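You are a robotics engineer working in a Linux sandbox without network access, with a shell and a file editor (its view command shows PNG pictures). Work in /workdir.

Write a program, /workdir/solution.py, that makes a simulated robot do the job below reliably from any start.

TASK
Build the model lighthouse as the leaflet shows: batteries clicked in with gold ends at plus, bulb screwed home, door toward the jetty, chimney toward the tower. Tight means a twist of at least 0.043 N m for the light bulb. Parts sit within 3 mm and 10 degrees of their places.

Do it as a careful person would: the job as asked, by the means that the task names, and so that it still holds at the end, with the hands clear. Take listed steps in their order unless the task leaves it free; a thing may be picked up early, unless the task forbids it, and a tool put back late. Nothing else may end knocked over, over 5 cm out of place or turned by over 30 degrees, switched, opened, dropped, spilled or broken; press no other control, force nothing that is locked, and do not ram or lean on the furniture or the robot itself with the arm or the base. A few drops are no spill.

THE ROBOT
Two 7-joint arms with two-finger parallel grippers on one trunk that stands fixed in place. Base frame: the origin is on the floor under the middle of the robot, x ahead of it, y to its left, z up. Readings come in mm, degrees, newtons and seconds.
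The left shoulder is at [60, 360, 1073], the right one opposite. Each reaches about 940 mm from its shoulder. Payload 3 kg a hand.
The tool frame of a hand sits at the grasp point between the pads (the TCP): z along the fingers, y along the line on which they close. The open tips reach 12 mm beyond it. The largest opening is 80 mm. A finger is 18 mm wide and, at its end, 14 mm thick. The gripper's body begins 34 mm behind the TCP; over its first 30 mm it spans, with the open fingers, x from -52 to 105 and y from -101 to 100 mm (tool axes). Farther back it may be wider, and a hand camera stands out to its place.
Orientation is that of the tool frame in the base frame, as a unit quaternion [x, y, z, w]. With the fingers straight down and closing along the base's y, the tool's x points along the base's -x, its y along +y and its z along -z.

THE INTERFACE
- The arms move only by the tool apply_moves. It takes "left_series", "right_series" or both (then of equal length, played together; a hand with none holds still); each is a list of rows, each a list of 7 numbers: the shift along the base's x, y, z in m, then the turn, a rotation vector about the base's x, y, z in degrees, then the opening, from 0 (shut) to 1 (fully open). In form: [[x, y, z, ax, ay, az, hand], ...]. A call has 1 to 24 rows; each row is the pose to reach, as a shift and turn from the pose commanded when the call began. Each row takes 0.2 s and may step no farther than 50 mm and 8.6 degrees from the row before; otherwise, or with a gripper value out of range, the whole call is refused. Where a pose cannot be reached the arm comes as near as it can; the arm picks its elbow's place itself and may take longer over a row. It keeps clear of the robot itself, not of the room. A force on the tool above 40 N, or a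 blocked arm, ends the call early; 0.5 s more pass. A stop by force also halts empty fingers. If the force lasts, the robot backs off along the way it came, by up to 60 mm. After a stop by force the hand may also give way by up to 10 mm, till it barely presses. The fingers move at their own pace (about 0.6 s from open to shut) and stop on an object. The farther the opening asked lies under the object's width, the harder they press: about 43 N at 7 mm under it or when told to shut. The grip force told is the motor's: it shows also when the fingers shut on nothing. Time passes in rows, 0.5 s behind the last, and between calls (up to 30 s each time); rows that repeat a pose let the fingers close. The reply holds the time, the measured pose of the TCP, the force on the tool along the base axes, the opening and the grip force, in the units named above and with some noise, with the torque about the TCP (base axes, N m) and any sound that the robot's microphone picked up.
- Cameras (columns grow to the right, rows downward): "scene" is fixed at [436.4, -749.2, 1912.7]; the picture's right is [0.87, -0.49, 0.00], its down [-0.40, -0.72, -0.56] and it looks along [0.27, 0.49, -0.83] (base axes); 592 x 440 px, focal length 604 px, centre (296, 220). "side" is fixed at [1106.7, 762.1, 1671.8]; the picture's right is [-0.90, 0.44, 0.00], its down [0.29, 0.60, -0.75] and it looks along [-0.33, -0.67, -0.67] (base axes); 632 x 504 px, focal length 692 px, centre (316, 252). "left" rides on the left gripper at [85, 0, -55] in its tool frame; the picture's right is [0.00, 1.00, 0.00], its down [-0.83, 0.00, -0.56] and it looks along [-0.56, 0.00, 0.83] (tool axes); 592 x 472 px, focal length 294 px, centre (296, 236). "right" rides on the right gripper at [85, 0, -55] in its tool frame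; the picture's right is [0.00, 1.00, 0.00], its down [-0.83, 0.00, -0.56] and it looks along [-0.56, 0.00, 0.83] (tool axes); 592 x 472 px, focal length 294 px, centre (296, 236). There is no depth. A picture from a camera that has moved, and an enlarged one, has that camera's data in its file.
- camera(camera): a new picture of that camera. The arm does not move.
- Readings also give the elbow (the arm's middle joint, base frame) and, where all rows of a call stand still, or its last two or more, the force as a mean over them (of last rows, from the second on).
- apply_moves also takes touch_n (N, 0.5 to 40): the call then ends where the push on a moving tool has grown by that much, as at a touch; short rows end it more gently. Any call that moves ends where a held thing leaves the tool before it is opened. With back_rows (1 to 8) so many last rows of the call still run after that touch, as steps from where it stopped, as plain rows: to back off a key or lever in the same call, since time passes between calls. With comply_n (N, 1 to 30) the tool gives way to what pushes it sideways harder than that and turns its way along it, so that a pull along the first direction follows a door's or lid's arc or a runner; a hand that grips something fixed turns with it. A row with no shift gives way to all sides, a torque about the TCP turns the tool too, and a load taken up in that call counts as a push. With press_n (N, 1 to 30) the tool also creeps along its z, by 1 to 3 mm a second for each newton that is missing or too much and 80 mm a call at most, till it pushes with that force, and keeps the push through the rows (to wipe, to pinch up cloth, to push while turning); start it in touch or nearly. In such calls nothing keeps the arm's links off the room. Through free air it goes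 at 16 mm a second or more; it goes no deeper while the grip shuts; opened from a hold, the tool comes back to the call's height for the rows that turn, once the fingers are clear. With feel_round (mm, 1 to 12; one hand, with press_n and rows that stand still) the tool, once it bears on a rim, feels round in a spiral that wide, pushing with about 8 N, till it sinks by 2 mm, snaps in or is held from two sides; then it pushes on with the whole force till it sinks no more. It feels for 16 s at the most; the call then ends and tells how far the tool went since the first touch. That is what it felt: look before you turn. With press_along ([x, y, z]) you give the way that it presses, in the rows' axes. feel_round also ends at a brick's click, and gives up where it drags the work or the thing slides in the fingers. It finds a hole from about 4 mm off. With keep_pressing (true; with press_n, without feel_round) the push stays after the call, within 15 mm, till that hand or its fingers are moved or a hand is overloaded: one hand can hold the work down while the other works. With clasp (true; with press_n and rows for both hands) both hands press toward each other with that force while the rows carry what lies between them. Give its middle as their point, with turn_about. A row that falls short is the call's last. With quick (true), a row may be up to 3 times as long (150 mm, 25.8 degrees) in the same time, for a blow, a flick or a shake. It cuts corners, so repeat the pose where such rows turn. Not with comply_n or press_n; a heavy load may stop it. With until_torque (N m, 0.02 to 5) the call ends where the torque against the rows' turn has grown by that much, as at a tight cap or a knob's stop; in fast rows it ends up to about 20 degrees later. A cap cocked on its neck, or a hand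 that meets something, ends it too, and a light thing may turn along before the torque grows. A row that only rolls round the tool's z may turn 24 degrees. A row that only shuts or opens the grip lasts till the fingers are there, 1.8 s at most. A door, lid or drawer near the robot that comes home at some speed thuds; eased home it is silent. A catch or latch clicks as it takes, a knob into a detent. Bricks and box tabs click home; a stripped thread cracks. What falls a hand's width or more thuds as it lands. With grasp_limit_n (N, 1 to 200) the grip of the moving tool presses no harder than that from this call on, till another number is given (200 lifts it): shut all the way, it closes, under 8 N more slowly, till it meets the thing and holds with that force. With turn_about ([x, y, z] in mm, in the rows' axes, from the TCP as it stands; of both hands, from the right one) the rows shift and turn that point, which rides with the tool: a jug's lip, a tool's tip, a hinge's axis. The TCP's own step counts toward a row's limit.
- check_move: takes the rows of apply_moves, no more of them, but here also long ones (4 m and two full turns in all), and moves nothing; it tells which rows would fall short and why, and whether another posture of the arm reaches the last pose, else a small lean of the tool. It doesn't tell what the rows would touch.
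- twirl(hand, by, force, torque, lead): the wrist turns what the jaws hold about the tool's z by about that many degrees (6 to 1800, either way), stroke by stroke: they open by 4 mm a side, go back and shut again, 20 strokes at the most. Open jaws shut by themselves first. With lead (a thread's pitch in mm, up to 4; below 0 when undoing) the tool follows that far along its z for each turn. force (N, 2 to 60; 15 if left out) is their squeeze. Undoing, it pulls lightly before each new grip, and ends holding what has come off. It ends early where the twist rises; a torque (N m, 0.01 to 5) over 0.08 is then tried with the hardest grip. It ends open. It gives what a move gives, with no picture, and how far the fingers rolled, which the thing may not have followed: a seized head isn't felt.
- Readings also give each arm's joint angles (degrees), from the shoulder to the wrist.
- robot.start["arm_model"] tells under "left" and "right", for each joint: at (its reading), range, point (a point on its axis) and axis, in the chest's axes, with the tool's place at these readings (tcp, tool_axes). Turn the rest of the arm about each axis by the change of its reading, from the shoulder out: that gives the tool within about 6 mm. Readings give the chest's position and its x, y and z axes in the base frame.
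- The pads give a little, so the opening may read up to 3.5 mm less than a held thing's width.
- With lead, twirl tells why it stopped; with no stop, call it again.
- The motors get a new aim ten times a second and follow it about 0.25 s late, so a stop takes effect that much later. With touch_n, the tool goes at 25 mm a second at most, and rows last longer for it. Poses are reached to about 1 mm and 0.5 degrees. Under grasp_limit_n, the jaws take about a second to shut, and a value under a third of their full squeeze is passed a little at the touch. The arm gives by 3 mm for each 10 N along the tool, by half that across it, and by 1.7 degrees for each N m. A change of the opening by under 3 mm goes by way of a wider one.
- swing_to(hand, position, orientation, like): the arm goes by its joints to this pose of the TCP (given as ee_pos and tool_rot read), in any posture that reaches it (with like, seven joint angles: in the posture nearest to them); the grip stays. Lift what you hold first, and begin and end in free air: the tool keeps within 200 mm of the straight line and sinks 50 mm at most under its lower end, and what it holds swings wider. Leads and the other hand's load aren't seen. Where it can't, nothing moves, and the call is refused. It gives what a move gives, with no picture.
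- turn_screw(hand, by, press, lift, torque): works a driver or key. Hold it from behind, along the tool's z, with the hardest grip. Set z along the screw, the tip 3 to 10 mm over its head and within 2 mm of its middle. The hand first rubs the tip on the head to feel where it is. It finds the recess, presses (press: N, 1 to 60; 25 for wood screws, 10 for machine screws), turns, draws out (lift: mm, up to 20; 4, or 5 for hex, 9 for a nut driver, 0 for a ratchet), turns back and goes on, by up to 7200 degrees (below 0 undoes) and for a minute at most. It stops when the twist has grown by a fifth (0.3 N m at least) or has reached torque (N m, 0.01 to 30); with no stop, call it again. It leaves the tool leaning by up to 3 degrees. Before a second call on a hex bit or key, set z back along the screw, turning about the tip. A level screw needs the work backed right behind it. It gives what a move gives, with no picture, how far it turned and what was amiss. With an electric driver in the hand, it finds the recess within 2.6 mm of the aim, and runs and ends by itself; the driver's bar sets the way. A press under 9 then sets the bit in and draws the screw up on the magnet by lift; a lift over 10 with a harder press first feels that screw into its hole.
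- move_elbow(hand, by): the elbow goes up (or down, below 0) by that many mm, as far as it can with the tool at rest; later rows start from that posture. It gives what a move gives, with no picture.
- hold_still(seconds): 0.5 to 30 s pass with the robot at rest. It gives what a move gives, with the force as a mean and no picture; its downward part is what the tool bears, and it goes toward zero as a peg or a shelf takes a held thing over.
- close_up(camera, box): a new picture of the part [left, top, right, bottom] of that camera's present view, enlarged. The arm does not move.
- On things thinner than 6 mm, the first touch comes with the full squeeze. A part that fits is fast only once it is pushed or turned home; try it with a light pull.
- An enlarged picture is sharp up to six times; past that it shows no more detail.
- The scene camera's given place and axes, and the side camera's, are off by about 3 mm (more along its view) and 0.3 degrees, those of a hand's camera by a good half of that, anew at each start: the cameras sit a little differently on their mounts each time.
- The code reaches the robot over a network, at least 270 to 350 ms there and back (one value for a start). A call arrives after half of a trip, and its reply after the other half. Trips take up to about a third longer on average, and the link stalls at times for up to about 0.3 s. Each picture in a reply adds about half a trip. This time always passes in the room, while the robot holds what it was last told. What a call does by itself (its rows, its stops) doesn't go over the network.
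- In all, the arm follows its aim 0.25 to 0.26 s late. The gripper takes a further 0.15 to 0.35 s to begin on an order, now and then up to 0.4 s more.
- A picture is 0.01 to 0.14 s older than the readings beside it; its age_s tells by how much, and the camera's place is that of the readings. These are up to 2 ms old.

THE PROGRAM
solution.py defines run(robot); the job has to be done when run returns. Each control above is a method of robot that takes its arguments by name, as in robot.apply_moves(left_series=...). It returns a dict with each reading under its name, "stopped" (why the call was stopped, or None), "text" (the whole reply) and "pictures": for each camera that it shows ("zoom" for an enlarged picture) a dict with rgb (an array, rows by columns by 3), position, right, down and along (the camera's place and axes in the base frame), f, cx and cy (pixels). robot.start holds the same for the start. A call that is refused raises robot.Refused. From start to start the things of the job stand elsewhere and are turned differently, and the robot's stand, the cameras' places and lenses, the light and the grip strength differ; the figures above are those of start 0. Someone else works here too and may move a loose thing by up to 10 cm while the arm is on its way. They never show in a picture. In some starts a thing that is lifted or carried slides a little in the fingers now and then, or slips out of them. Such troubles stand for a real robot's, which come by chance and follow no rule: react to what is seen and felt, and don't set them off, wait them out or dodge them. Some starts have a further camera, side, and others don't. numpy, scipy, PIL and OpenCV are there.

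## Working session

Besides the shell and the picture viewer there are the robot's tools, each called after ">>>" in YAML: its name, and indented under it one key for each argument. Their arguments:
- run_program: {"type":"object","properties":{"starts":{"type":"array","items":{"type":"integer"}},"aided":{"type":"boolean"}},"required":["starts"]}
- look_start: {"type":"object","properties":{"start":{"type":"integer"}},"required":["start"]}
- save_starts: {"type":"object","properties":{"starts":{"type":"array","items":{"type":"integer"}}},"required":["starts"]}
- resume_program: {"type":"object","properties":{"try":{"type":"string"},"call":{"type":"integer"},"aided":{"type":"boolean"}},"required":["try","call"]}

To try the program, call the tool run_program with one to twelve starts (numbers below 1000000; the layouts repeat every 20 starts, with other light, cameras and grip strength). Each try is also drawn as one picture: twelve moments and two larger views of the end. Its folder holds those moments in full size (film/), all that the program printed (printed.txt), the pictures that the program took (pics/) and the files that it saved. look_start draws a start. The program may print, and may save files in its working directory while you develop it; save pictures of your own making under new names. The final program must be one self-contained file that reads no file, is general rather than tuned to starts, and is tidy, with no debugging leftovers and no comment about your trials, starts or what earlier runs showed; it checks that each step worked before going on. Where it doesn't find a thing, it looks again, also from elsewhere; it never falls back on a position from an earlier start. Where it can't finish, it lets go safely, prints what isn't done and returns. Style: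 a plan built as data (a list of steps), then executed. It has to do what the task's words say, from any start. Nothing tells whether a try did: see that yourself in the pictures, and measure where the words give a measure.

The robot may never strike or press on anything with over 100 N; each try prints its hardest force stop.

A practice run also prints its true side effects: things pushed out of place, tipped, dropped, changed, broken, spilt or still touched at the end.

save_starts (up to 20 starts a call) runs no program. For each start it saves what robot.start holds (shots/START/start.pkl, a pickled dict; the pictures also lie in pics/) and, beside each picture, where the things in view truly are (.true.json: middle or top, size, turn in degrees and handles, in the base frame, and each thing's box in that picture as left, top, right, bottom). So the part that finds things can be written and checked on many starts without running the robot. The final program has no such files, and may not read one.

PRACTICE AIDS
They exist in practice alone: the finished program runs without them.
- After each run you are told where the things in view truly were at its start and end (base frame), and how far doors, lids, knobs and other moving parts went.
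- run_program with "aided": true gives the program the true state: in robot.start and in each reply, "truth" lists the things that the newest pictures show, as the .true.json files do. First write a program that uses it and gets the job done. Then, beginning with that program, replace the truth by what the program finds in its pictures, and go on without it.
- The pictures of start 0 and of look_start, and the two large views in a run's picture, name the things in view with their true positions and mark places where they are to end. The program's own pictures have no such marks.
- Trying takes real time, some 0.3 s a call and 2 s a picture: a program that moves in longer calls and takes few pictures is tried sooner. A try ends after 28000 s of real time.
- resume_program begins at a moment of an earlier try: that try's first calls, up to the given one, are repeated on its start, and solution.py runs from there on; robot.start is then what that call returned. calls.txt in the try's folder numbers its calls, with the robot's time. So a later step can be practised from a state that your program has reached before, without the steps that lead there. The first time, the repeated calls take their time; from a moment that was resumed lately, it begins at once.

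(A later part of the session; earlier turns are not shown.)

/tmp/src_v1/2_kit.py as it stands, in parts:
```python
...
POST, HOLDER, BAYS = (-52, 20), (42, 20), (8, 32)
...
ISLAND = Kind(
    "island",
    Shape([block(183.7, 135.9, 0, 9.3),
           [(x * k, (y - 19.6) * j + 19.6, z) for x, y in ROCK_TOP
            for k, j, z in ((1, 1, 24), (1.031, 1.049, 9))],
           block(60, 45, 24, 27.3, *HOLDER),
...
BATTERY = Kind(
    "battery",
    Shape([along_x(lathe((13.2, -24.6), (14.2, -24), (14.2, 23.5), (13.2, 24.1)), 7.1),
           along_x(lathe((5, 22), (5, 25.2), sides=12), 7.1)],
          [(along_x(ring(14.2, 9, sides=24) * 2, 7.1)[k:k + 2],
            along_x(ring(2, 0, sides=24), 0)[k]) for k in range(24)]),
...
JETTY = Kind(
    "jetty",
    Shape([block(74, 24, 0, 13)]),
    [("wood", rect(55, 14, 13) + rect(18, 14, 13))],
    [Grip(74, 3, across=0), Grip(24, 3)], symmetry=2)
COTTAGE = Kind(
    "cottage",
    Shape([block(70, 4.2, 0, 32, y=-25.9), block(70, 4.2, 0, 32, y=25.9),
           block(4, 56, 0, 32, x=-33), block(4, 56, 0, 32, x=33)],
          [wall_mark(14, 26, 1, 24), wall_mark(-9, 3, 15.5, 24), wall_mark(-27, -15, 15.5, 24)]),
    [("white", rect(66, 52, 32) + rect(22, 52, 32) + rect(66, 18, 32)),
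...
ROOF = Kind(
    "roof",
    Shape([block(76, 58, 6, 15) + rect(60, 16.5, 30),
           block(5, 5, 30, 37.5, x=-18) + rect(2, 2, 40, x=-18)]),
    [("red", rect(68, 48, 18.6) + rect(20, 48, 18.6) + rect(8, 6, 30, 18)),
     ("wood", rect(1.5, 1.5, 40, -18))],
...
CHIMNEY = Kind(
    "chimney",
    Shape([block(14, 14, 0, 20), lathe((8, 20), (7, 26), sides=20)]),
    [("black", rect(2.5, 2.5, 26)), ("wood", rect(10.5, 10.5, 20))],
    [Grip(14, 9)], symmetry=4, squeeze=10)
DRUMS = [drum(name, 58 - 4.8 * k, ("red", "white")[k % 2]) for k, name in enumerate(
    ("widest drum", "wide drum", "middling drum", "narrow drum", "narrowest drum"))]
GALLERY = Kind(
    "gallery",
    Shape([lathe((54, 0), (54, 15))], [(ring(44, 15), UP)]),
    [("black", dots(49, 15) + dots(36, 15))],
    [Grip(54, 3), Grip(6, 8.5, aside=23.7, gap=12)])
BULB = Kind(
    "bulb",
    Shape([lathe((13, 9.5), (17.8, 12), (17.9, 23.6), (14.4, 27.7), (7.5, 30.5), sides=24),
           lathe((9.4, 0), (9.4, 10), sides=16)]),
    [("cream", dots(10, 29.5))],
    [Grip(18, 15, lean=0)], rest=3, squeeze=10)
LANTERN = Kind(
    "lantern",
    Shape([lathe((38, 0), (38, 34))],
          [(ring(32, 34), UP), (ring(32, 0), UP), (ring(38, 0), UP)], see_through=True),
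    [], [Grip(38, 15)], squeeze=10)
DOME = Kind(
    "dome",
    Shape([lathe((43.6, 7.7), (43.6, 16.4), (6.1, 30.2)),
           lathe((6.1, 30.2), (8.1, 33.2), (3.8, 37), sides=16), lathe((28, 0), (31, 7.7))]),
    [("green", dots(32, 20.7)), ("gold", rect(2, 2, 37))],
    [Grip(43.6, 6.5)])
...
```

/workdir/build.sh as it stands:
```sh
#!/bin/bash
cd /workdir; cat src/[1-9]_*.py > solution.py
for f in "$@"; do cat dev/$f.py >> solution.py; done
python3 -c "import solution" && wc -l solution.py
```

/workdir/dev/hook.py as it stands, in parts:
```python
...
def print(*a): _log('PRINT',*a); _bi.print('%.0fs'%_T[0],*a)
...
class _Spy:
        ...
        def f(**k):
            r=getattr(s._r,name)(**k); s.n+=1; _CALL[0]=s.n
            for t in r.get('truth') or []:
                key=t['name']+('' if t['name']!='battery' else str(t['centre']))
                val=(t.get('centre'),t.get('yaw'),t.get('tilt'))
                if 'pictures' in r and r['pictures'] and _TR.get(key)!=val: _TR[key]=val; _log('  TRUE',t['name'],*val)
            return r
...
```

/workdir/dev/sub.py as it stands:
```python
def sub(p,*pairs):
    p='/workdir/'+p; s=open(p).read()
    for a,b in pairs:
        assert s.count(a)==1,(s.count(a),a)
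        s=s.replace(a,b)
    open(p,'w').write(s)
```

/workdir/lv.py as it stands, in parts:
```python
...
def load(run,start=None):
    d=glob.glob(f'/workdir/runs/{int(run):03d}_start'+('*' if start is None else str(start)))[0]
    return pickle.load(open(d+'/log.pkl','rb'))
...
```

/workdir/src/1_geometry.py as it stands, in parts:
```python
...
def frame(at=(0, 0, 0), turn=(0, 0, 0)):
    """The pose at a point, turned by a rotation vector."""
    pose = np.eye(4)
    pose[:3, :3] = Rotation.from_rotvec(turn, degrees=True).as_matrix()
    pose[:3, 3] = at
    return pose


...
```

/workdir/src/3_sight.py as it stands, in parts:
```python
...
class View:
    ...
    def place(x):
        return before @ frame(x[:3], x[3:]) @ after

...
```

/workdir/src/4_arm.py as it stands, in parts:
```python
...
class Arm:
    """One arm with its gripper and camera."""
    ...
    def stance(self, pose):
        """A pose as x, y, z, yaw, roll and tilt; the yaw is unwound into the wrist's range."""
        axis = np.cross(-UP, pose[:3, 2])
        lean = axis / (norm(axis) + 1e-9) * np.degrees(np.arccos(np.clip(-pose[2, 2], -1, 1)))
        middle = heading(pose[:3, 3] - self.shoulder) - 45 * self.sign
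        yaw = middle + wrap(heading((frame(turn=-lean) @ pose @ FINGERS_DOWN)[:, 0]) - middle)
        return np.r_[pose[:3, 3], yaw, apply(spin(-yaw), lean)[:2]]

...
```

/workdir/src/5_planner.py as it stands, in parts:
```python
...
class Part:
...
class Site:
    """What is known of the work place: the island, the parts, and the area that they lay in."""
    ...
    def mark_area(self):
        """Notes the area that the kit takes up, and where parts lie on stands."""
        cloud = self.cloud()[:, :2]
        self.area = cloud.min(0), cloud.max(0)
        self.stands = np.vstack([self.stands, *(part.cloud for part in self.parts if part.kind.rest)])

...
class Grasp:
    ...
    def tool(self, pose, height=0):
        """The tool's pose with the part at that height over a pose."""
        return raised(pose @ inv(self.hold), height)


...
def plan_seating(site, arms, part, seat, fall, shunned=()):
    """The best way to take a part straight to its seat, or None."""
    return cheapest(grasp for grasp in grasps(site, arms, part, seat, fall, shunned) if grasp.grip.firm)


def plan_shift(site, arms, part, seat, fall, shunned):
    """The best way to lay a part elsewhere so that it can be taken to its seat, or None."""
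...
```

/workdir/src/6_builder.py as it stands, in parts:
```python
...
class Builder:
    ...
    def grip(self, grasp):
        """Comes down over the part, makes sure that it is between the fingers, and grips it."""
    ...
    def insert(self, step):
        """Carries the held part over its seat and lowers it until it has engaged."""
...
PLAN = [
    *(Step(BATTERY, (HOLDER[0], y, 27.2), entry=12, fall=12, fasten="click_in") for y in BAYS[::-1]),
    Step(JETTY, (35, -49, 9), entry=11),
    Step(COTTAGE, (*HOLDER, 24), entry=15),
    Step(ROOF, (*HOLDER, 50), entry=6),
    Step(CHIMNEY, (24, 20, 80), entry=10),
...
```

```bash
cd /workdir && cat src/6_builder.py
```

```text
# ---------------------------------------------------------------- building

SURE = 0.55         # the share of its edges from which a fit is believed
ATTEMPTS = 8
HOVER = 60
VIEWPOINTS = [(700, 200, 1040), (680, 370, 1000), (720, 90, 980), (560, 250, 1040)]
TABLE_HEIGHTS = (750, 720, 780, 690, 810)

# How far a pose may be off: shifts along x, y, z, and turns about them.
ON_THE_LEVEL = (4, 4, 0, 0, 0, 6)
ANYHOW = (4, 4, 5, 7, 7, 6)
IN_HAND = (2.5, 0.4, 2.5, 1, 6, 1)
SEATED = (1, 1, 2.5, 2, 2, 2)


@dataclass(frozen=True)
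class Step:
    """A part, its seat in the island's frame, and how it is made fast there."""
    kind: Kind
    seat: tuple
    entry: float        # how high over the seat it begins to engage
    fall: float = 0     # how high over the seat it may be let go
    fasten: str = ""


def refine(view, kind, guess, spread, axes=np.eye(4)):
    spread = np.multiply(spread, [1, 1, 1, 1, 1, kind.alike(guess) > 0])
    return locate(view, kind.shape, guess, spread, axes)


def refine_widely(view, kind, guess, spread):
    """Refines a pose within the spread, or beyond it where that fits clearly better."""
    pose, agreement = refine(view, kind, guess, spread)
    if agreement < 0.72:
        other, better = refine(view, kind, guess, ANYHOW)
        if better > agreement + 0.12 and norm(other[:3, 3] - guess[:3, 3]) < 25:
            return other, better
    return pose, agreement


class Builder:
    def __init__(self, robot, plan):
        self.arms = [Arm(robot, side) for side in ("right", "left")]
        self.needed = Counter(step.kind for step in plan)
        self.site = None
        self.held = None        # the grasp, while a hand holds a part
        self.seating = None     # the last grasp by which this step's part went to its seat
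        self.shunned = []       # (arm, tool pose) of this step's picks that failed

    # Moving about.

    def travel(self, arm, goal):
        """Brings a hand to a pose, with the other one out of the way."""
        for other in self.arms:
            if other is not arm and not other.resting:
                self.move(other, other.rest)
        self.move(arm, goal)

    def move(self, arm, goal):
        """Follows the straight line to a pose, rising just as far as things on the way need."""
        if self.site is None:
            arm.go(goal)
            return
        path = [arm.pose, *arm.line(arm.pose, goal, 24)]
        boxes, lowest = hand_boxes(0, arm.width if self.held else WIDEST), HAND_CORNERS
        cloud = self.site.cloud(without=self.held and self.held.part)
        if self.held:
            load = apply(self.held.hold, self.held.part.kind.shape.cloud)
            boxes, lowest = np.r_[boxes, [[load.min(0), load.max(0)]]], np.r_[lowest, load]
        heights = maximum_filter1d([
            pose[2, 3] + max(0, headroom(pose, boxes, cloud, 12), self.site.sunk(apply(pose, lowest)) + 30)
            for pose in path], 3)
        heights = np.minimum(np.maximum.accumulate(heights), np.maximum.accumulate(heights[::-1])[::-1])
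        arm.go(*(raised(pose, z - pose[2, 3]) for pose, z in zip(path, heights)), goal)

    # Finding things.

    def close_up(self, arm, kind, pose, without=None):
        middle, radius = apply(pose, kind.shape.middle), kind.shape.radius + 12
        return arm.view(middle, radius, self.site.screens(arm.eye, middle, radius, without))

    def look(self, arm, part, guess, spread):
        """Updates a part's pose from a close-up; forgets the part if it isn't near the guess."""
        view = self.close_up(arm, part.kind, guess, without=part)
        pose, agreement = refine_widely(view, part.kind, guess, spread)
        if agreement < SURE:
            self.site.forget(part)
            raise Trouble("it isn't where it should be")
        part.pose = pose

    def identify(self, arm, kind, guess):
        """Adds a part of that kind to the site, if its edges and colours are near the guess."""
        view = self.close_up(arm, kind, guess)
        turns = [guess, guess @ spin(180)] if kind.symmetry == 1 else [guess]
        fits = [refine_widely(view, kind, turn, ON_THE_LEVEL) for turn in turns]
        qualities = [agreement * view.colouring(kind, pose) for pose, agreement in fits]
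        part = Part(kind, fits[np.argmax(qualities)][0])
        if (max(qualities) >= SURE and part.cloud[:, 2].min() > self.site.floor - 12
                and all(norm(part.middle - other.middle) > 10 for other in self.site.parts)):
            self.site.parts.append(part)

    def viewpoints(self):
        """Brings the hands in turn over the table; gives each with its picture."""
        for (x, y, z), arm in itertools.product(VIEWPOINTS, self.arms):
            self.travel(arm, tool_pose((x, y * arm.sign, z), -180 * arm.sign, tilt=20))
            yield arm, arm.view()

    def find_island(self):
        for arm, view in self.viewpoints():
            for height in TABLE_HEIGHTS:
                for guess in view.spot(ISLAND, frame((0, 0, height)), [], 1, 0.2):
                    close = arm.view(apply(guess, (0, 0, 42)), 130)
                    pose, agreement = refine(close, ISLAND, guess, (5, 5, 8, 0, 0, 3))
                    if agreement > 0.48:
                        self.site = Site(pose)
                        return
        raise Trouble("the island is nowhere to be seen")

    def calibrate(self, arm):
        """Finds how the hand's camera sits, and the island, by viewing that from several sides."""
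        island, views = self.site.island.pose, []
        target = apply(island, (0, 0, 42))
        for yaw, lean in ((-180, 35), (-180, 12), (-90, 12), (0, 12), (80, 12)):
            pose = (spin(heading(target - arm.shoulder)) @ frame(turn=(0, -lean, 0))
                    @ spin(arm.sign * yaw) @ FINGERS_DOWN)
            self.travel(arm, frame(target - 190 * pose[:3, 2]) @ pose)
            views.append(arm.view(target, 105))

        def moved(x):
            return island @ frame(x[:3], (0, 0, x[3])), frame(x[4:7], x[7:])

        sights = [(view, ISLAND.shape, lambda x, view=view: inv(view.pose @ moved(x)[1]) @ moved(x)[0])
                  for view in views]
        numbers, agreement = fit(sights, [10, 10, 10, 3, 2, 2, 2, 0.4, 0.4, 0.4], np.zeros(10),
                                 reaches=(6, 4, 3, 2, 1, 0.6, 0.4))
        if agreement < 0.5:
            raise Trouble(f"the {arm.side} hand's views of the island don't agree")
        self.site.island.pose, correction = moved(numbers)
        arm.lens = arm.lens @ correction

    def follow_island(self, arm):
        """Takes up a shift of the island, if the hand has a good sight of it."""
        island = self.site.island
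        view = self.close_up(arm, ISLAND, island.pose, without=island)
        pose, agreement = refine(view, ISLAND, island.pose, (2, 2, 0, 0, 0, 1))
        if agreement >= SURE:
            self.site.move_island(pose)

    def missing(self, kind):
        return self.needed[kind] - sum(part.kind is kind for part in self.site.parts)

    def scan(self, arm, view, kind, level=0, fallen=False):
        """Looks for missing parts of a kind in a picture, on the board or that much above it."""
        taken = [part for part in self.site.parts if not (level and part.built_in)]
        for attitude in kind.attitudes()[:None if fallen else 1]:
            if self.missing(kind):
                attitude = raised(attitude, self.site.floor + level)
                for guess in view.spot(kind, attitude, taken, 2 + fallen, 0.2 if fallen else 0.28):
                    if self.missing(kind):
                        self.identify(arm, kind, guess)

    def survey(self, wanted):
        """Finds the loose parts anew, going from viewpoint to viewpoint for the kinds wanted."""
        self.site.parts = [part for part in self.site.parts if part.built_in]
        for number, (arm, view) in enumerate(self.viewpoints()):
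            for kind in KINDS:
                self.scan(arm, view, kind)
            if number or len(wanted) == 1:
                for kind, level in itertools.product(wanted, (0, 9, 24)):
                    if not self.site.loose(kind):
                        self.scan(arm, view, kind, level, fallen=True)
            if not any(map(self.missing, KINDS)) or number and all(map(self.site.loose, wanted)):
                return

    def prepare(self):
        self.find_island()
        for arm in self.arms:
            self.calibrate(arm)
        self.survey(list(self.needed))
        self.site.mark_area()

    # Handling a part.

    def grip(self, grasp):
        """Comes down over the part, makes sure that it is between the fingers, and grips it."""
        arm, part, width = grasp.arm, grasp.part, grasp.grip.width
        arm.opening = min(width + grasp.grip.gap, WIDEST)
        self.travel(arm, grasp.tool(grasp.pick, HOVER))
        self.look(arm, part, grasp.pick, ON_THE_LEVEL)
        grasp.pick = part.pose
        tool = grasp.tool(grasp.pick)
        self.shunned.append((arm, tool))
        arm.settle(raised(tool, part.cloud[:, 2].max() + 4 - apply(tool, FINGERTIPS)[:, 2].min()))
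        touched = arm.go(tool, stride=5, touch_n=4)
        self.look(arm, part, grasp.pick, ON_THE_LEVEL)
        if touched:
            raise Trouble("the fingers met something on their way down")
        if norm(part.middle - apply(grasp.pick, part.kind.shape.middle)) > 3.5:
            raise Trouble("it has shifted")
        arm.set_opening(0, grasp_limit_n=part.kind.squeeze)
        if arm.width > width + 1.5:
            arm.set_opening(arm.width + LETTING_GO)
            arm.lift(1.5)
            arm.set_opening(0)
        if not -3.5 < arm.width - width < 1.5:
            raise Trouble(f"the fingers shut to {arm.width:.0f} mm, not to {width:.0f} mm")
        self.shunned.pop()
        centring = (arm.pose[:3, 3] - tool[:3, 3]) @ tool[:3, 1] * tool[:3, 1]
        grasp.hold, self.held = inv(arm.pose) @ frame(centring) @ grasp.pick, grasp

    def check_hold(self):
        """Measures how the part sits in the fingers."""
        grasp, arm, part = self.held, self.held.arm, self.held.part
        guess = arm.pose @ grasp.hold
        view = self.close_up(arm, part.kind, guess, without=part)
        pose, agreement = refine(view, part.kind, guess, IN_HAND, spin(arm.stance(arm.pose)[3]))
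        if agreement < SURE:
            raise Trouble("it doesn't sit in the fingers as it was taken")
        grasp.hold, part.pose = inv(arm.pose) @ pose, pose

    def insert(self, step):
        """Carries the held part over its seat and lowers it until it has engaged."""
        grasp, arm = self.held, self.held.arm
        self.seating, within = grasp, inv(self.site.island.pose) @ grasp.place
        arm.lift(20)
        self.travel(arm, grasp.tool(grasp.place, step.entry + 14))
        for shift in ((0, 0), (0, 0), (1, 0), (-1, 0), (0, 1), (0, -1)):
            self.check_hold()
            goal = frame((*shift, 0)) @ grasp.tool(self.site.island.pose @ within)
            arm.settle(raised(goal, step.entry + 4))
            arm.go(raised(goal, grasp.rise or -1), stride=2.5, touch_n=6, comply_n=1.5)
            if arm.pose[2, 3] - goal[2, 3] < max(step.entry - 2.5, grasp.rise + 1.5):
                return
            arm.go(raised(goal, step.entry + 14), stride=10)
            grasp.part.pose = arm.pose @ grasp.hold
            self.follow_island(arm)
        raise Trouble("it doesn't go into its seat")

    def let_go(self):
        grasp, self.held = self.held, None
        grasp.part.pose = grasp.arm.pose @ grasp.hold
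        grasp.arm.set_opening(grasp.grip.width + LETTING_GO)
        grasp.arm.lift(HOVER - 15)

    def set_down(self, pose):
        """Lowers the held part to a pose on the board and lets it go."""
        grasp = self.held
        self.travel(grasp.arm, grasp.tool(pose, 25))
        grasp.arm.go(grasp.tool(pose, -2), stride=3, touch_n=4)
        self.let_go()
        grasp.part.pose = pose

    def free_hands(self):
        """Puts back what is held, and raises the hands clear of the kit."""
        if self.held and self.held.arm.holds(self.held.grip.width):
            with suppress(Trouble):
                self.set_down(self.held.pick)
        if self.held:
            self.site.forget(self.held.part)
            self.held = None
        for arm in self.arms:
            if arm.opening == 0:
                arm.set_opening(arm.width + LETTING_GO)
            if not arm.resting:
                arm.lift(30)

    # The steps.

    def seat(self, step):
        return self.site.island.pose @ frame(step.seat)

    def is_in(self, step, part, play=2):
        """Whether the part is in its seat, or at most by play above it."""
        off = inv(self.seat(step)) @ part.pose
        period = 360 / max(part.kind.symmetry, 1)
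        twist = abs((heading(off[:, 0]) + period / 2) % period - period / 2) * (part.kind.symmetry > 0)
        slack = 1 if play <= 2 else 2
        return (norm(off[:2, 3]) < 2.2 * slack and -2 < off[2, 3] < play
                and max(tilt_of(off), twist) < 7 * slack)

    def bring(self, step):
        """Takes a part of the step's kind to its seat, by way of a handier place if need be."""
        seat, parts = self.seat(step), self.site.loose(step.kind)
        options = [plan_seating(self.site, self.arms, part, seat, step.fall, self.shunned)
                   for part in parts]
        grasp = cheapest(filter(None, options))
        if grasp is None or grasp.cost > 16:
            shift = cheapest(filter(None, (
                plan_shift(self.site, self.arms, part, seat, step.fall, self.shunned) for part in parts)))
            if shift:
                self.grip(shift)
                shift.arm.lift(20)
                self.set_down(shift.place)
                self.look(shift.arm, shift.part, shift.place, ON_THE_LEVEL)
                self.shunned.clear()
                grasp = plan_seating(self.site, self.arms, shift.part, seat, step.fall)
        if grasp is None:
            raise Trouble("no hand can take it from where it lies to its seat")
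        self.grip(grasp)
        self.insert(step)
        return grasp.part

    def click_in(self, step, part):
        """Lets the battery go over its clips and presses it home with the shut fingertips."""
        arm = self.seating.arm
        home = min((self.seat(step) @ tool_pose((0, 0, BATTERY.shape.high[2] + 12), yaw)
                    for yaw in (0, 180)), key=lambda pose: norm(turn_between(arm.pose, pose)))
        if self.held:
            self.let_go()
            self.look(arm, part, raised(self.seat(step), 3), SEATED)
            if not self.is_in(step, part, play=7):
                raise Trouble("it doesn't lie on its clips")
        else:
            self.travel(arm, raised(home, HOVER))
        arm.opening = 0
        arm.settle(raised(home, 12))
        for force in (8, 14):
            arm.go(raised(home, -4), stride=2, touch_n=force)
            if arm.pose[2, 3] - home[2, 3] < 1.2:
                arm.lift(HOVER - 15)
                return
        raise Trouble("it doesn't click into its clips")

    def screw_in(self, step, part):
        """Turns the bulb, gripped along its axis, until it is tight."""
        if self.held and (norm(self.held.hold[:2, 3]) > 2.5 or tilt_of(self.held.hold) < 173):
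            self.let_go()
            self.look(self.seating.arm, part, part.pose, SEATED)
        if not self.held:
            part.pose = frame(np.r_[self.seat(step)[:2, 3], part.pose[2, 3]])
            self.seating = plan_seating(self.site, self.arms, part, self.seat(step), 0) or self.seating
            self.grip(self.seating)
        arm, self.held = self.seating.arm, None
        part.pose = self.seat(step)
        if not any(arm.twirl(by=1440, force=10, torque=0.075, lead=1.8) for _ in range(4)):
            raise Trouble("it doesn't get tight")
        arm.lift(HOVER - 15)

    def find_again(self, step, attempt):
        """Looks for the step's part: in its seat if it got that far, else all over the table."""
        if self.seating and not self.site.loose(step.kind):
            arm, part = self.seating.arm, Part(step.kind, self.seat(step))
            self.travel(arm, self.seating.tool(self.seating.place, self.seating.rise + HOVER))
            with suppress(Trouble):
                self.look(arm, part, raised(part.pose, 3), SEATED)
                self.site.parts.append(part)
        parts = self.site.loose(step.kind)
        if not parts or attempt % 3 == 0 and not any(self.is_in(step, part, 7) for part in parts):
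            self.survey([step.kind])
        if not self.site.loose(step.kind):
            raise Trouble("it is nowhere to be seen")

    def try_step(self, step):
        play = 7 if step.fasten else 2
        part = next((part for part in self.site.loose(step.kind)
                     if self.seating and self.is_in(step, part, play)), None) or self.bring(step)
        if step.fasten:
            getattr(self, step.fasten)(step, part)
        elif self.held:
            self.let_go()
        self.look(self.seating.arm, part, self.seat(step), SEATED)
        if not self.is_in(step, part):
            raise Trouble("it doesn't sit right in its seat")
        part.pose, part.built_in = self.seat(step), True

    def build(self, step):
        self.seating, self.shunned = None, []
        for attempt in range(1, ATTEMPTS + 1):
            try:
                if attempt > 1:
                    self.free_hands()
                self.find_again(step, attempt)
                self.try_step(step)
                return
            except Trouble as trouble:
                print(f"{step.kind.name}, attempt {attempt}: {trouble}")
        raise Trouble(f"gave up on the {step.kind.name}")

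    def withdraw(self):
        self.free_hands()
        for arm in self.arms:
            if not arm.resting:
                self.move(arm, arm.rest)


# ---------------------------------------------------------------- the plan

PLAN = [
    *(Step(BATTERY, (HOLDER[0], y, 27.2), entry=12, fall=12, fasten="click_in") for y in BAYS[::-1]),
    Step(JETTY, (35, -49, 9), entry=11),
    Step(COTTAGE, (*HOLDER, 24), entry=15),
    Step(ROOF, (*HOLDER, 50), entry=6),
    Step(CHIMNEY, (24, 20, 80), entry=10),
    *(Step(kind, (*POST, 24 + 24 * k), entry=130 - 24 * k, fall=80) for k, kind in enumerate(DRUMS)),
    Step(GALLERY, (*POST, 144), entry=10, fall=4),
    Step(BULB, (*POST, 145.8), entry=8.2, fasten="screw_in"),
    Step(LANTERN, (*POST, 151), entry=25),
    Step(DOME, (*POST, 177.3), entry=8),
]


def run(robot):
    builder, to_do = Builder(robot, PLAN), list(PLAN)
    try:
        builder.prepare()
        while to_do:
            builder.build(to_do[0])
            to_do.pop(0)
    except (Trouble, robot.Refused) as trouble:
        print(f"Stopped: {trouble}")
    with suppress(Trouble, robot.Refused):
        builder.withdraw()
    if to_do:
        print("Not done: " + ", ".join(step.kind.name for step in to_do))
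    else:
        print("The lighthouse is built.")
```

```bash
cd /workdir && cat dev/hook.py && cat dev/sub.py && cat dev/t0.py && cat lg.sh && ls dev && cat dev/p1.py
```

```text
# ======== development logging
import time as _time, pickle as _pickle, traceback as _tb, builtins as _bi
np.set_printoptions(precision=1, suppress=True, linewidth=200)
_L=open('log.txt','w'); _N=[0]; _T=[0.0]; _CALL=[0]
def _log(*a): _bi.print('%.0f/%d'%(_T[0],_CALL[0]),*a,file=_L,flush=True)
def print(*a): _log('PRINT',*a); _bi.print('%.0fs'%_T[0],*a)
_locate=locate
def locate(view,shape,guess,spread,axes=np.eye(4),*a,**k):
    kind=[x for x in KINDS+[ISLAND] if x.shape is shape][0]
    t=_time.process_time(); pose,q=_locate(view,shape,guess,spread,axes,*a,**k); _N[0]+=1
    im=np.ascontiguousarray(view.image[:,:,::-1]).astype(np.uint8)
    try:
        for u in view.outline(kind.shape,inv(view.pose)@pose)[1]: cv2.circle(im,tuple(np.round(u*16).astype(int).tolist()),14,(255,0,255),-1,cv2.LINE_AA,4)
    except Trouble: pass
    cv2.putText(im,'%d %s %.2f'%(_N[0],kind.name,q),(3,20),0,0.7,(0,255,255),2)
    cv2.imwrite('o%03d.jpg'%_N[0],im)
    import sys; f=sys._getframe(2)
    while f.f_code.co_name in('refine_widely','look'): f=f.f_back
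    who=f.f_code.co_name
    R=axes[:3,:3].T
    _log('  LOC',_N[0],who,kind.name,'q%.2f c%.2f'%(q,view.colouring(kind,pose)),pose[:3,3],'d',R@(apply(pose,kind.shape.middle)-apply(guess,kind.shape.middle)),R@turn_between(guess,pose),'%.1fs'%(_time.process_time()-t))
    return pose,q
_note=Arm.note
def _n(self,reply):
    _note(self,reply); _T[0]=reply['time_s']
    ex=[l[:90] for l in reply['text'].split('\n') if l.strip() and not l.startswith(('left_','right_','chest','time_s','left joints','right joints'))]
    import sys; f=sys._getframe(1); names=[]
    while f and len(names)<4: names.append(f.f_code.co_name); f=f.f_back
    _log('    mv',self.side[0],'<'.join(n for n in names if n not in('play','go')),self.stance(self.pose),'F',reply[self.side+'_contact_force'],'w',self.width,*ex)
Arm.note=_n
_grip=Builder.grip
def _c(self,g):
    _log('PLAN',g.part.kind.name,g.arm.side,g.grip.width,'cost %.1f rise %.1f'%(g.cost,g.rise),g.arm.stance(g.pick@inv(g.hold)),g.arm.stance(g.place@inv(g.hold))); return _grip(self,g)
Builder.grip=_c
_cal=Builder.calibrate
def _k(self,arm):
    _cal(self,arm); P=self.site.island.pose; _log('CAL',arm.side,P[:3,3],'%.2f'%heading(P[:,0]),arm.lens[:3,3])
Builder.calibrate=_k
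_view=Arm.view; _V=[]
def _v(self,around=None,radius=0,screens=()):
    v=_view(self,around,radius,screens); _V.append((_N[0]+1,self.side,v.pose,v.f,v.centre,self.pose,self.width)); return v
Arm.view=_v
_run=run
_TR={}
class _Spy:
    def __init__(s,r): s._r=r; s.start=r.start; s.Refused=r.Refused; s.n=0
    def __getattr__(s,name):
        def f(**k):
            r=getattr(s._r,name)(**k); s.n+=1; _CALL[0]=s.n
            for t in r.get('truth') or []:
                key=t['name']+('' if t['name']!='battery' else str(t['centre']))
                val=(t.get('centre'),t.get('yaw'),t.get('tilt'))
                if 'pictures' in r and r['pictures'] and _TR.get(key)!=val: _TR[key]=val; _log('  TRUE',t['name'],*val)
            return r
        return f
def run(robot):
    try: _run(_Spy(robot))
    except Exception: _log(_tb.format_exc()); raise
    finally: _pickle.dump(_V,open('views.pkl','wb')); _log('cpu %.0f'%_time.process_time())
def sub(p,*pairs):
    p='/workdir/'+p; s=open(p).read()
    for a,b in pairs:
        assert s.count(a)==1,(s.count(a),a)
        s=s.replace(a,b)
    open(p,'w').write(s)
import sys,time; sys.path[:0]=['/workdir']
exec(''.join(open('/workdir/src/'+f).read() for f in ('1_geometry.py','2_kit.py','3_sight.py')))
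from lv import load; from mont import mont
np.set_printoptions(precision=2,suppress=True,linewidth=170)
def given(p):
    T=frame(p['position']); T[:3,:3]=Rotation.from_matrix(np.array([p['right'],p['down'],p['along']]).T).as_matrix(); return T
def overlay(v,shape,T,im=None):
    im=np.ascontiguousarray(v.image[:,:,::-1]).astype(np.uint8) if im is None else im
    C=inv(v.pose)@T; p,_=shape.edges(inv(C)[:3,3]); q=apply(C,p); q=q[v.shows(q)]
    for u in v.pixels(q): cv2.circle(im,tuple(np.round(u*16).astype(int).tolist()),14,(255,0,255),-1,cv2.LINE_AA,4)
    return im
TRUE=dict(cottage=(COTTAGE,845,-290),roof=(ROOF,755,-292),chimney=(CHIMNEY,687,-355),jetty=(JETTY,683,-280),d1=(DRUMS[0],850,95),d2=(DRUMS[1],760,30),d3=(DRUMS[2],825,170),d4=(DRUMS[3],760,108),d5=(DRUMS[4],747,175),gallery=(GALLERY,850,8),lantern=(LANTERN,840,-390),dome=(DOME,765,-392),bat1=(BATTERY,690,130),bat2=(BATTERY,690,40),bulb=(BULB,695,-415),island=(ISLAND,740,-120))
MOUNT=frame((85,0,-55)); a=np.array([-.5617,0,.8273]); a/=norm(a); MOUNT[:3,:3]=np.array([[0,1,0],np.cross(a,[0,1,0]),a]).T
def tool(st,h):
    T=frame(st[h+'_ee_pos']); T[:3,:3]=Rotation.from_quat(st[h+'_tool_rot']).as_matrix(); return T
def calib(s,h,use=range(5),kind=None,guess=None):
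    kind=kind or ISLAND
    L={t:(p,st) for t,p,st in load(13,s)}
    tags=[f'cal{i}_{h}' for i in use]
    off=np.mean([(given(L[t][0])@inv(MOUNT))[:3,3]-L[t][1][h+'_ee_pos'] for t in tags+['start_'+h]],0)
    V=[View(L[t][0],frame(-off)@given(L[t][0])) for t in tags]
    I=frame((740,-120,748.2),(0,0,-90)) if guess is None else guess
    isl=lambda x:I@frame(x[:3],(0,0,x[3])); mnt=lambda x:frame(x[4:7],x[7:])
    x,q=fit([(v,kind.shape,lambda x,v=v:inv(v.pose@mnt(x))@isl(x)) for v in V],[10,10,10,3,2,2,2,.4,.4,.4],np.zeros(10),(6,4,3,2,1,.6,.4))
    for v in V: v.pose=v.pose@mnt(x)
    return off,mnt(x),isl(x),x,q,V,L
def score(v,shape,T):
    C=inv(v.pose)@T; p,t=shape.edges(inv(C)[:3,3]); q=apply(C,p); ok=v.shows(q); q=q[ok]; u=v.pixels(q); n=v.normals(q,t[ok]@C[:3,:3].T)
    k=max(1,.12*v.f/np.median(q[:,2])); g=lambda xy:v.sample(v.image,xy[None])[0]
    return np.sqrt(norm(g(u+k*n)-g(u-k*n),axis=1)).mean()
def tune(make,P,VT,spans=(1.5,.6,.3),fixed=()):
    P=np.array(P,float)
    for sp in spans:
        for i in range(len(P)):
            if i in fixed: continue
            ds=np.linspace(-sp,sp,9); e=np.eye(len(P))[i]
            sc=[np.mean([score(v,s,T) for v,T in VT]) for s in [make(P+d*e) for d in ds]]
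            P[i]+=ds[np.argmax(sc)]
    return P.round(2)
#!/bin/bash
# lg.sh RUN START [from-regex] [n lines] : condensed log
f=$(ls -d /workdir/runs/$(printf %03d $1)_start$2)/log.txt
grep -v -E 'mv . (move|settle)' $f | sed -e 's/[a-z]* joints allow.*\]//' -e 's/the force on the tool changed by.*/TOUCH/' -e 's/stopped in row [0-9]* ([a-z]* hand): //' | awk -v r="${3:-.}" 'f||$0~r{f=1;print}' | head -${4:-100} | cut -c1-190
base.py
c1.py
cal.pkl
e1.py
e2.py
e3.py
e4.py
e5.py
e6.py
e7.py
e8.py
hook.py
m1.py
m2.py
m3.py
m4.py
m5.py
p1.py
sub.py
t0.py
t1.py
t10.py
t2.py
t3.py
t4.py
t5.py
t6.py
t7.py
t8.py
t9.py
vis0.py
exec(open('/workdir/dev/t0.py').read())
import pickle
exec(open('/workdir/src/4_arm.py').read()+open('/workdir/src/5_planner.py').read())
class R: pass
R.start=pickle.load(open(f'/workdir/shots/0/start.pkl','rb'))
arms=[Arm(R,h) for h in('right','left')]
parts={n:Part(k,frame((x,y,748.2+k.rest),(0,0,-90))) for n,(k,x,y) in TRUE.items()}
I=parts.pop('island').pose
site=Site(I); site.parts+=parts.values(); site.mark_area()
steps=[('bat1',(42,32,27.2),12),('bat2',(42,8,27.2),12),('jetty',(35,-49,9),0),('cottage',(42,20,24),0),('roof',(42,20,50),0),('chimney',(24,20,80),0)]+[(f'd{k+1}',(-52,20,24+24*k),80) for k in range(5)]+[('gallery',(-52,20,144),4),('bulb',(-52,20,145.8),5),('lantern',(-52,20,151),0),('dome',(-52,20,177.3),0)]
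for n,seat,fall in steps:
    t=time.process_time()
    G=sorted(plan_grasps(site,arms,parts[n],I@frame(seat),fall,[]),key=lambda g:g.cost)
    print(f'{n:8s}',len(G),'%.1fs'%(time.process_time()-t),*[f"| {g.arm.side[0]} w{g.grip.width:.0f} c{g.cost:.1f} y{g.arm.stance(g.pick@inv(g.hold))[3]:.0f}>{g.arm.stance(g.place@inv(g.hold))[3]:.0f} t{g.arm.stance(g.pick@inv(g.hold))[5]:.0f} r{g.rise:.0f}" for g in G[:3]])
    parts[n].pose=I@frame(seat)
```

```bash
cd /workdir && python3 - <<'E'
import sys; sys.path.insert(0,'dev')
from sub import sub
sub('src/6_builder.py',("(*POST, 151), entry=25","(*POST, 151.3), entry=25"),("(*POST, 177.3), entry=8","(*POST, 178.6), entry=7"))
E
./build.sh && cat > dev/p2.py <<'E'
import sys,time,pickle; sys.path[:0]=['/workdir']
exec(''.join(open('/workdir/src/'+f).read() for f in sorted(__import__('os').listdir('/workdir/src')) if f.endswith('.py')))
np.set_printoptions(precision=1,suppress=True,linewidth=170)
TRUE=dict(cottage=(COTTAGE,845,-290),roof=(ROOF,755,-292),chimney=(CHIMNEY,687,-355),jetty=(JETTY,683,-280),d1=(DRUMS[0],850,95),d2=(DRUMS[1],760,30),d3=(DRUMS[2],825,170),d4=(DRUMS[3],760,108),d5=(DRUMS[4],747,175),gallery=(GALLERY,850,8),lantern=(LANTERN,840,-390),dome=(DOME,765,-392),bat1=(BATTERY,690,130),bat2=(BATTERY,690,40),bulb=(BULB,695,-415),island=(ISLAND,740,-120))
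ORDER=['bat1','bat2','jetty','cottage','roof','chimney','d1','d2','d3','d4','d5','gallery','bulb','lantern','dome']
def setup(s=0):
    class R: pass
    R.start=pickle.load(open(f'/workdir/shots/{s}/start.pkl','rb'))
    arms=[Arm(R,h) for h in('right','left')]
    parts={n:Part(k,frame((x,y,748.2+k.rest),(0,0,-90))) for n,(k,x,y) in TRUE.items()}
    I=parts.pop('island').pose
    site=Site(I); site.parts+=parts.values(); site.mark_area()
    return arms,parts,I,site
def desc(g):
    if g is None: return 'None'
    a,b=g.arm.stance(g.tool(g.pick)),g.arm.stance(g.tool(g.place))
    return f"{g.arm.side[0]} w{g.grip.width:.0f} c{g.cost:.1f} y{a[3]:.0f}>{b[3]:.0f} t{a[5]:.0f}>{b[5]:.0f} ro{a[4]:.0f}>{b[4]:.0f} r{g.rise:.0f} to {g.place[:2,3]}"
if __name__=='__main__':
  arms,parts,I,site=setup(int(sys.argv[1]) if len(sys.argv)>1 else 0)
  for n,step in zip(ORDER,PLAN):
    t=time.process_time(); seat=I@frame(step.seat)
    g=plan_seating(site,arms,parts[n],seat,step.fall)
    print(f'{n:8s}','%.1fs'%(time.process_time()-t),desc(g))
    if g is None or g.cost>16:
        t=time.process_time(); g=plan_shift(site,arms,parts[n],seat,step.fall,[]); print('    shift','%.1fs'%(time.process_time()-t),desc(g))
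        if g:
            parts[n].pose=g.place; print('    then',desc(plan_seating(site,arms,parts[n],seat,step.fall)))
    parts[n].pose=seat; parts[n].built_in=True
E
python3 dev/p2.py
```

```text
1313 solution.py
bat1     0.1s r w14 c6.4 y90>90 t-15>-15 ro-0>0 r5 to [ 772. -162.]
bat2     0.2s r w14 c6.6 y90>90 t0>0 ro0>0 r12 to [ 748. -162.]
jetty    0.7s r w74 c4.0 y0>0 t0>0 ro0>0 r0 to [ 691. -155.]
cottage  0.4s r w56 c4.1 y90>90 t0>0 ro0>0 r0 to [ 760. -162.]
roof     0.4s r w58 c4.0 y90>90 t0>0 ro0>0 r0 to [ 760. -162.]
chimney  0.3s r w14 c1.0 y90>90 t0>0 ro0>0 r0 to [ 760. -144.]
d1       1.1s l w56 c8.3 y-200>-170 t33>33 ro0>0 r74 to [760. -68.]
d2       4.3s l w51 c5.8 y-60>-50 t-22>-22 ro-0>0 r54 to [760. -68.]
d3       0.7s l w46 c3.7 y-140>-190 t22>22 ro-0>-0 r30 to [760. -68.]
d4       0.7s l w41 c2.5 y-110>-190 t22>22 ro-0>-0 r6 to [760. -68.]
d5       0.3s l w36 c2.2 y-80>-190 t22>22 ro0>-0 r0 to [760. -68.]
gallery  1.3s None
    shift 11.1s l w6 c14.6 y-210>-110 t33>33 ro-0>-0 r0 to [789. 134.]
    then l w54 c2.2 y-130>-190 t22>22 ro0>-0 r0 to [760. -68.]
bulb     0.5s r w18 c5.4 y-60>70 t0>0 ro0>0 r0 to [760. -68.]
lantern  1.0s r w38 c2.4 y-10>70 t-8>-8 ro0>0 r0 to [760. -68.]
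dome     1.8s r w44 c2.8 y40>150 t8>8 ro0>0 r0 to [760. -68.]
```

```bash
cd /workdir && ./build.sh hook
```

```text
1374 solution.py
```

>>> run_program:
  starts: [13,14]
  aided: true

```text
start 13: the program ran to its end; ended at 921 s after 348 calls; force stops 0; side effects: none; picture: runs/016_start13/film.png
truly, at the start (base frame, mm): cottage middle [845.0, -290.0, 764.0], turned -90.0 degrees; cottage roof middle [755.0, -292.0, 768.0], turned -90.0 degrees; chimney middle [687.0, -355.0, 761.0], turned -90.0 degrees; jetty middle [683.0, -280.0, 754.0], turned -90.0 degrees; widest tower drum middle [850.0, 95.0, 760.0], turned -90.0 degrees; wide tower drum middle [760.0, 30.0, 760.0], turned -90.0 degrees; middling tower drum middle [825.0, 170.0, 760.0], turned -90.0 degrees; narrow tower drum middle [760.0, 108.0, 760.0], turned -90.0 degrees; narrowest tower drum middle [747.0, 175.0, 760.0], turned -90.0 degrees; gallery middle [850.0, 8.0, 755.0], turned -90.0 degrees; lantern middle [840.0, -390.0, 765.0], turned -90.0 degrees; lantern dome middle [765.0, -392.0, 766.0], turned -90.0 degrees; battery middle [690.0, 130.0, 756.0], turned -90.0 degrees; battery middle [690.0, 40.0, 756.0], turned -90.0 degrees; light bulb middle [695.0, -415.0, 766.0], turned -90.0 degrees; orange t-shirt middle [717.0, 315.0, 765.0]
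truly, at the end (base frame, mm): cottage middle [843.0, -303.0, 783.0], turned -91.0 degrees; cottage roof middle [755.0, -292.0, 768.0], turned -90.0 degrees; chimney middle [687.0, -355.0, 761.0], turned -90.0 degrees; jetty middle [690.0, -155.0, 763.0], turned -90.0 degrees; widest tower drum middle [850.0, 95.0, 760.0], turned -90.0 degrees; wide tower drum middle [760.0, 30.0, 760.0], turned -90.0 degrees; middling tower drum middle [825.0, 170.0, 760.0], turned -90.0 degrees; narrow tower drum middle [760.0, 108.0, 760.0], turned -90.0 degrees; narrowest tower drum middle [747.0, 175.0, 760.0], turned -90.0 degrees; gallery middle [850.0, 8.0, 755.0], turned -90.0 degrees; lantern middle [840.0, -390.0, 765.0], turned -90.0 degrees; lantern dome middle [765.0, -392.0, 766.0], turned -90.0 degrees; battery middle [747.0, -162.0, 782.0], turned -94.0 degrees; battery middle [771.0, -162.0, 782.0], turned -104.0 degrees; light bulb middle [695.0, -415.0, 766.0], turned -90.0 degrees; teal t-shirt middle [698.0, -555.0, 762.0]
277s cottage, attempt 1: it doesn't sit in the fingers as it was taken
293s cottage, attempt 2: it isn't where it should be
597s cottage, attempt 3: it is nowhere to be seen
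693s cottage, attempt 4: no hand can take it from where it lies to its seat
698s cottage, attempt 5: no hand can take it from where it lies to its seat
888s cottage, attempt 6: no hand can take it from where it lies to its seat
909s cottage, attempt 7: no hand can take it from where it lies to its seat
911s cottage, attempt 8: no hand can take it from where it lies to its seat
911s Stopped: gave up on the cottage
920s Not done: cottage, roof, chimney, widest drum, wide drum, middling drum, narrow drum, narrowest drum, gallery, bulb, lantern, dome

start 14: the program ran to its end; ended at 822 s after 364 calls; force stops 0; side effects: none; picture: runs/016_start14/film.png
truly, at the start (base frame, mm): cottage middle [845.0, -290.0, 764.0], turned -90.0 degrees; cottage roof middle [755.0, -292.0, 768.0], turned -90.0 degrees; chimney middle [687.0, -355.0, 761.0], turned -90.0 degrees; jetty middle [683.0, -280.0, 754.0], turned -90.0 degrees; widest tower drum middle [850.0, 95.0, 760.0], turned -90.0 degrees; wide tower drum middle [760.0, 30.0, 760.0], turned -90.0 degrees; middling tower drum middle [825.0, 170.0, 760.0], turned -90.0 degrees; narrow tower drum middle [760.0, 108.0, 760.0], turned -90.0 degrees; narrowest tower drum middle [747.0, 175.0, 760.0], turned -90.0 degrees; gallery middle [850.0, 8.0, 755.0], turned -90.0 degrees; lantern middle [840.0, -390.0, 765.0], turned -90.0 degrees; lantern dome middle [765.0, -392.0, 766.0], turned -90.0 degrees; battery middle [690.0, 130.0, 756.0], turned -90.0 degrees; battery middle [690.0, 40.0, 756.0], turned -90.0 degrees; light bulb middle [695.0, -415.0, 766.0], turned -90.0 degrees; orange t-shirt middle [717.0, 315.0, 765.0]
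truly, at the end (base frame, mm): cottage middle [759.0, -162.0, 788.0], turned -90.0 degrees; cottage roof middle [759.0, -163.0, 818.0], turned -89.0 degrees; chimney middle [759.0, -145.0, 841.0], turned -90.0 degrees; jetty middle [690.0, -156.0, 763.0], turned -90.0 degrees; widest tower drum middle [759.0, -68.0, 784.0], turned -79.0 degrees; wide tower drum middle [759.0, -69.0, 808.0], turned -83.0 degrees; middling tower drum middle [760.0, -69.0, 832.0], turned -140.0 degrees; narrow tower drum middle [759.0, -68.0, 856.0], turned -161.0 degrees; narrowest tower drum middle [760.0, -69.0, 879.0], turned 160.0 degrees; gallery middle [760.0, -69.0, 899.0], turned -64.0 degrees; lantern middle [760.0, -68.0, 916.0], turned -10.0 degrees; lantern dome middle [759.0, -67.0, 945.0], turned 20.0 degrees; battery middle [747.0, -163.0, 782.0], turned -90.0 degrees; battery middle [771.0, -163.0, 783.0], turned -89.0 degrees; light bulb middle [759.0, -69.0, 909.0], turned 43.0 degrees; teal t-shirt middle [698.0, -555.0, 762.0]
822s The lighthouse is built.
```

```bash
cd /workdir && ./lg.sh 16 13 'PLAN cottage' 50; ls runs/016_start13 | head; cat runs/016_start13/calls.txt | sed -n 100,130p | cut -c1-150
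```

```text
254/120 PLAN cottage right 56 cost 5.1 rise 0.0 [ 844.7 -290.5  773.5   89.9   -0.     0. ] [ 759.9 -162.5  797.5   90.2    0.     0. ]
260/122   TRUE lighthouse board [765.0, -120.0, 750.0] -90.0 0
260/122   LOC 35 grip cottage q0.79 c1.00 [ 844.8 -289.8  747.5] d [0.1 0.7 0. ] [-0.  0. -0.] 0.3s
266/124     mv r grip<_c [ 844.1 -289.8  774.3   89.9   -0.     0.2] F [0.3, 0.7, 0.0] w 74.1
266/125   LOC 36 grip cottage q0.69 c1.00 [ 844.9 -289.6  747.5] d [0.1 0.2 0. ] [ 0.  0. -0.] 0.3s
266/125   LOC 37 grip cottage q0.79 c1.00 [ 845.  -290.1  747.8] d [ 0.2 -0.3  0.3] [-0.1  0.1  0.1] 0.3s
272/126     mv r set_opening<grip<_c [ 844.1 -289.8  774.3   89.9   -0.     0.2] F [-0.4, -0.1, 1.1] w 55.9
274/127     mv r lift<insert [ 844.4 -288.8  794.1   89.9   -0.     0.2] F [0.4, -0.1, -0.8] w 55.9
277/129   TRUE cottage [762.0, -182.0, 825.0] -92.0 77
277/129   TRUE jetty [690.0, -155.0, 763.0] -90.0 0
277/129   TRUE battery [747.0, -162.0, 782.0] -94.0 32
277/129   TRUE battery [771.0, -162.0, 783.0] -104.0 52
277/129   TRUE model island [739.0, -120.0, 825.0] -90.0 0
277/129   LOC 38 check_hold cottage q0.33 c1.00 [ 761.8 -162.9  803.1] d [-1.4 -0.1 -2.5] [-0.2 -1.6  0.3] 0.4s
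277/129 PRINT cottage, attempt 1: it doesn't sit in the fingers as it was taken
280/130     mv r holds<free_hands<build<run [ 761.  -162.   831.8   90.3   -0.4    0.4] F [1.1, -1.3, 5.8] w 55.8
284/132     mv r set_down<free_hands [ 843.5 -290.9  792.6   89.8    0.1    0.1] F [-0.5, -0.1, 0.4] w 55.8 TOUCH
286/133     mv r set_opening<let_go<set_down [ 842.5 -290.6  792.8   89.8   -0.     0.2] F [0.1, -0.5, 1.0] w 62.5
288/134     mv r lift<let_go [ 842.8 -290.9  837.    89.8    0.5    0. ] F [0.0, 0.5, -0.8] w 62.5
290/135     mv r lift<free_hands [ 843.4 -291.4  867.1   89.8    0.5    0. ] F [-0.2, 0.1, 0.2] w 62.5
290/135 PLAN cottage right 56 cost 4.1 rise 0.0 [ 844.8 -289.8  773.5   89.9   -0.     0. ] [ 759.9 -162.5  797.5   90.2    0.     0. ]
293/137   TRUE cottage [843.0, -303.0, 783.0] -91.0 90
293/137   TRUE battery [747.0, -162.0, 782.0] -94.0 30
293/137   TRUE battery [771.0, -162.0, 782.0] -104.0 47
293/137   LOC 39 grip cottage q0.33 c1.00 [ 842.9 -283.2  747.5] d [-1.9  6.6  0. ] [0.  0.  0.2] 0.3s
293/137   LOC 40 grip cottage q0.35 c0.95 [ 842.5 -284.6  755.9] d [-1.6  3.8  8.3] [5.2 2.5 3.3] 0.3s
293/137 PRINT cottage, attempt 2: it isn't where it should be
296/138     mv r lift<free_hands [ 845.1 -288.2  864.5   89.8   -0.1    0.1] F [-0.2, 0.3, -0.2] w 71.6
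300/140   TRUE model island [740.0, -120.0, 825.0] -90.0 0
300/140   LOC 41 find_again cottage q0.25 c0.80 [ 759.8 -162.6  773.7] d [-0.2 -0.2 -0.8] [ 0.5 -0.3 -0.9] 0.3s
300/140   LOC 42 find_again cottage q0.43 c0.60 [ 761.8 -169.7  773.9] d [ 3.9 -6.9 -0.7] [-1.3  7.2 -0.8] 0.4s
305/143   LOC 43 identify dome q0.87 c1.00 [ 764.5 -392.   747.5] d [-0.2 -0.8  0. ] [-0.  0. -0.] 0.2s
305/144   LOC 44 identify widest drum q0.99 c1.00 [849.9  94.6 747.5] d [-0.8 -0.2 -0. ] [0. 0. 0.] 0.2s
305/145   LOC 45 identify wide drum q0.97 c0.96 [759.9  29.7 747.5] d [-0.8  0.9  0. ] [ 0. -0.  0.] 0.2s
305/146   LOC 46 identify narrow drum q0.98 c0.94 [759.9 107.7 747.5] d [-0.8  0.9  0. ] [0. 0. 0.] 0.3s
305/147   LOC 47 identify gallery q0.89 c1.00 [849.9   7.7 747.5] d [-0.8  0.9  0. ] [ 0. -0.  0.] 0.3s
305/148   LOC 48 identify roof q0.85 c1.00 [ 754.7 -292.4  747.5] d [-1.  -0.2 -0. ] [ 0. -0. -4.] 0.3s
305/148   LOC 49 identify roof q0.75 c0.40 [ 754.7 -292.4  747.5] d [-1.  -0.2 -0. ] [ 0.   0.  -4.1] 0.2s
305/149   LOC 50 identify bulb q0.89 c0.80 [ 694.6 -415.3  750.5] d [-0.1 -0.1  0. ] [ 0. -0. -0.] 0.2s
305/150   LOC 51 identify chimney q0.94 c1.00 [ 686.5 -355.4  747.5] d [-0.2 -0.2  0. ] [ 0.   0.  -0.2] 0.2s
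305/151   LOC 52 identify lantern q0.80 c1.00 [ 839.6 -390.5  747.5] d [ 0.9 -1.3  0. ] [0. 0. 0.] 0.3s
305/152   LOC 53 identify cottage q0.26 c0.36 [ 853.9 -308.7  747.5] d [ 2.2 -1.5  0. ] [-0.   0.   1.4] 0.4s
305/152   LOC 54 identify cottage q0.25 c0.80 [ 856.2 -311.9  747.8] d [ 2.6 -1.8 -0.1] [-10.4  -6.4   1.8] 0.4s
305/152   LOC 55 identify cottage q0.26 c0.63 [ 853.8 -308.6  747.5] d [ 2.1 -1.4  0. ] [-0.   0.   1.5] 0.4s
305/152   LOC 56 identify cottage q0.24 c0.80 [ 856.  -311.4  747.9] d [ 2.5 -1.6  0.1] [-9.7 -6.2  1.9] 0.3s
305/153   LOC 57 identify cottage q0.22 c0.40 [907.1  -3.8 747.5] d [1.4 0.4 0. ] [ 0.  -0.   1.3] 0.4s
305/153   LOC 58 identify cottage q0.22 c0.40 [906.8  -4.2 748.3] d [1.1 0.3 0.8] [-1.1  0.   1. ] 0.3s
305/153   LOC 59 identify cottage q0.25 c0.40 [907.1  -5.5 747.5] d [ 1.4 -1.3  0. ] [-0.  -0.   1.4] 0.3s
305/153   LOC 60 identify cottage q0.24 c0.40 [906.9  -4.6 748.1] d [ 1.2 -0.1  0.6] [-0.8 -0.   1.1] 0.3s
305/154   LOC 61 identify cottage q0.22 c1.00 [ 911.5 -321.2  747.5] d [-0.2 -2.   0. ] [0.  0.  3.1] 0.3s
calls.txt
film
film.png
log.txt
o001.jpg
o002.jpg
o003.jpg
o004.jpg
o005.jpg
o006.jpg
100 215.9 s apply_moves
101 217.4 s apply_moves
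102 220.5 s apply_moves
103 222.8 s apply_moves
104 223.2 s close_up
105 229.5 s apply_moves
106 229.9 s close_up
107 232.5 s apply_moves
108 234.0 s apply_moves
109 235.9 s apply_moves
110 236.2 s close_up
111 238.7 s apply_moves
112 240.6 s apply_moves
113 243.5 s apply_moves
114 243.9 s close_up
115 245.9 s apply_moves
116 247.3 s apply_moves
117 249.8 s apply_moves
118 251.3 s apply_moves
119 253.7 s apply_moves
120 254.0 s close_up
121 259.6 s apply_moves
122 260.0 s close_up
123 262.9 s apply_moves
124 266.0 s apply_moves
125 266.3 s close_up
126 271.8 s apply_moves
127 273.7 s apply_moves
128 276.8 s apply_moves
129 277.1 s close_up
130 279.6 s hold_still
```

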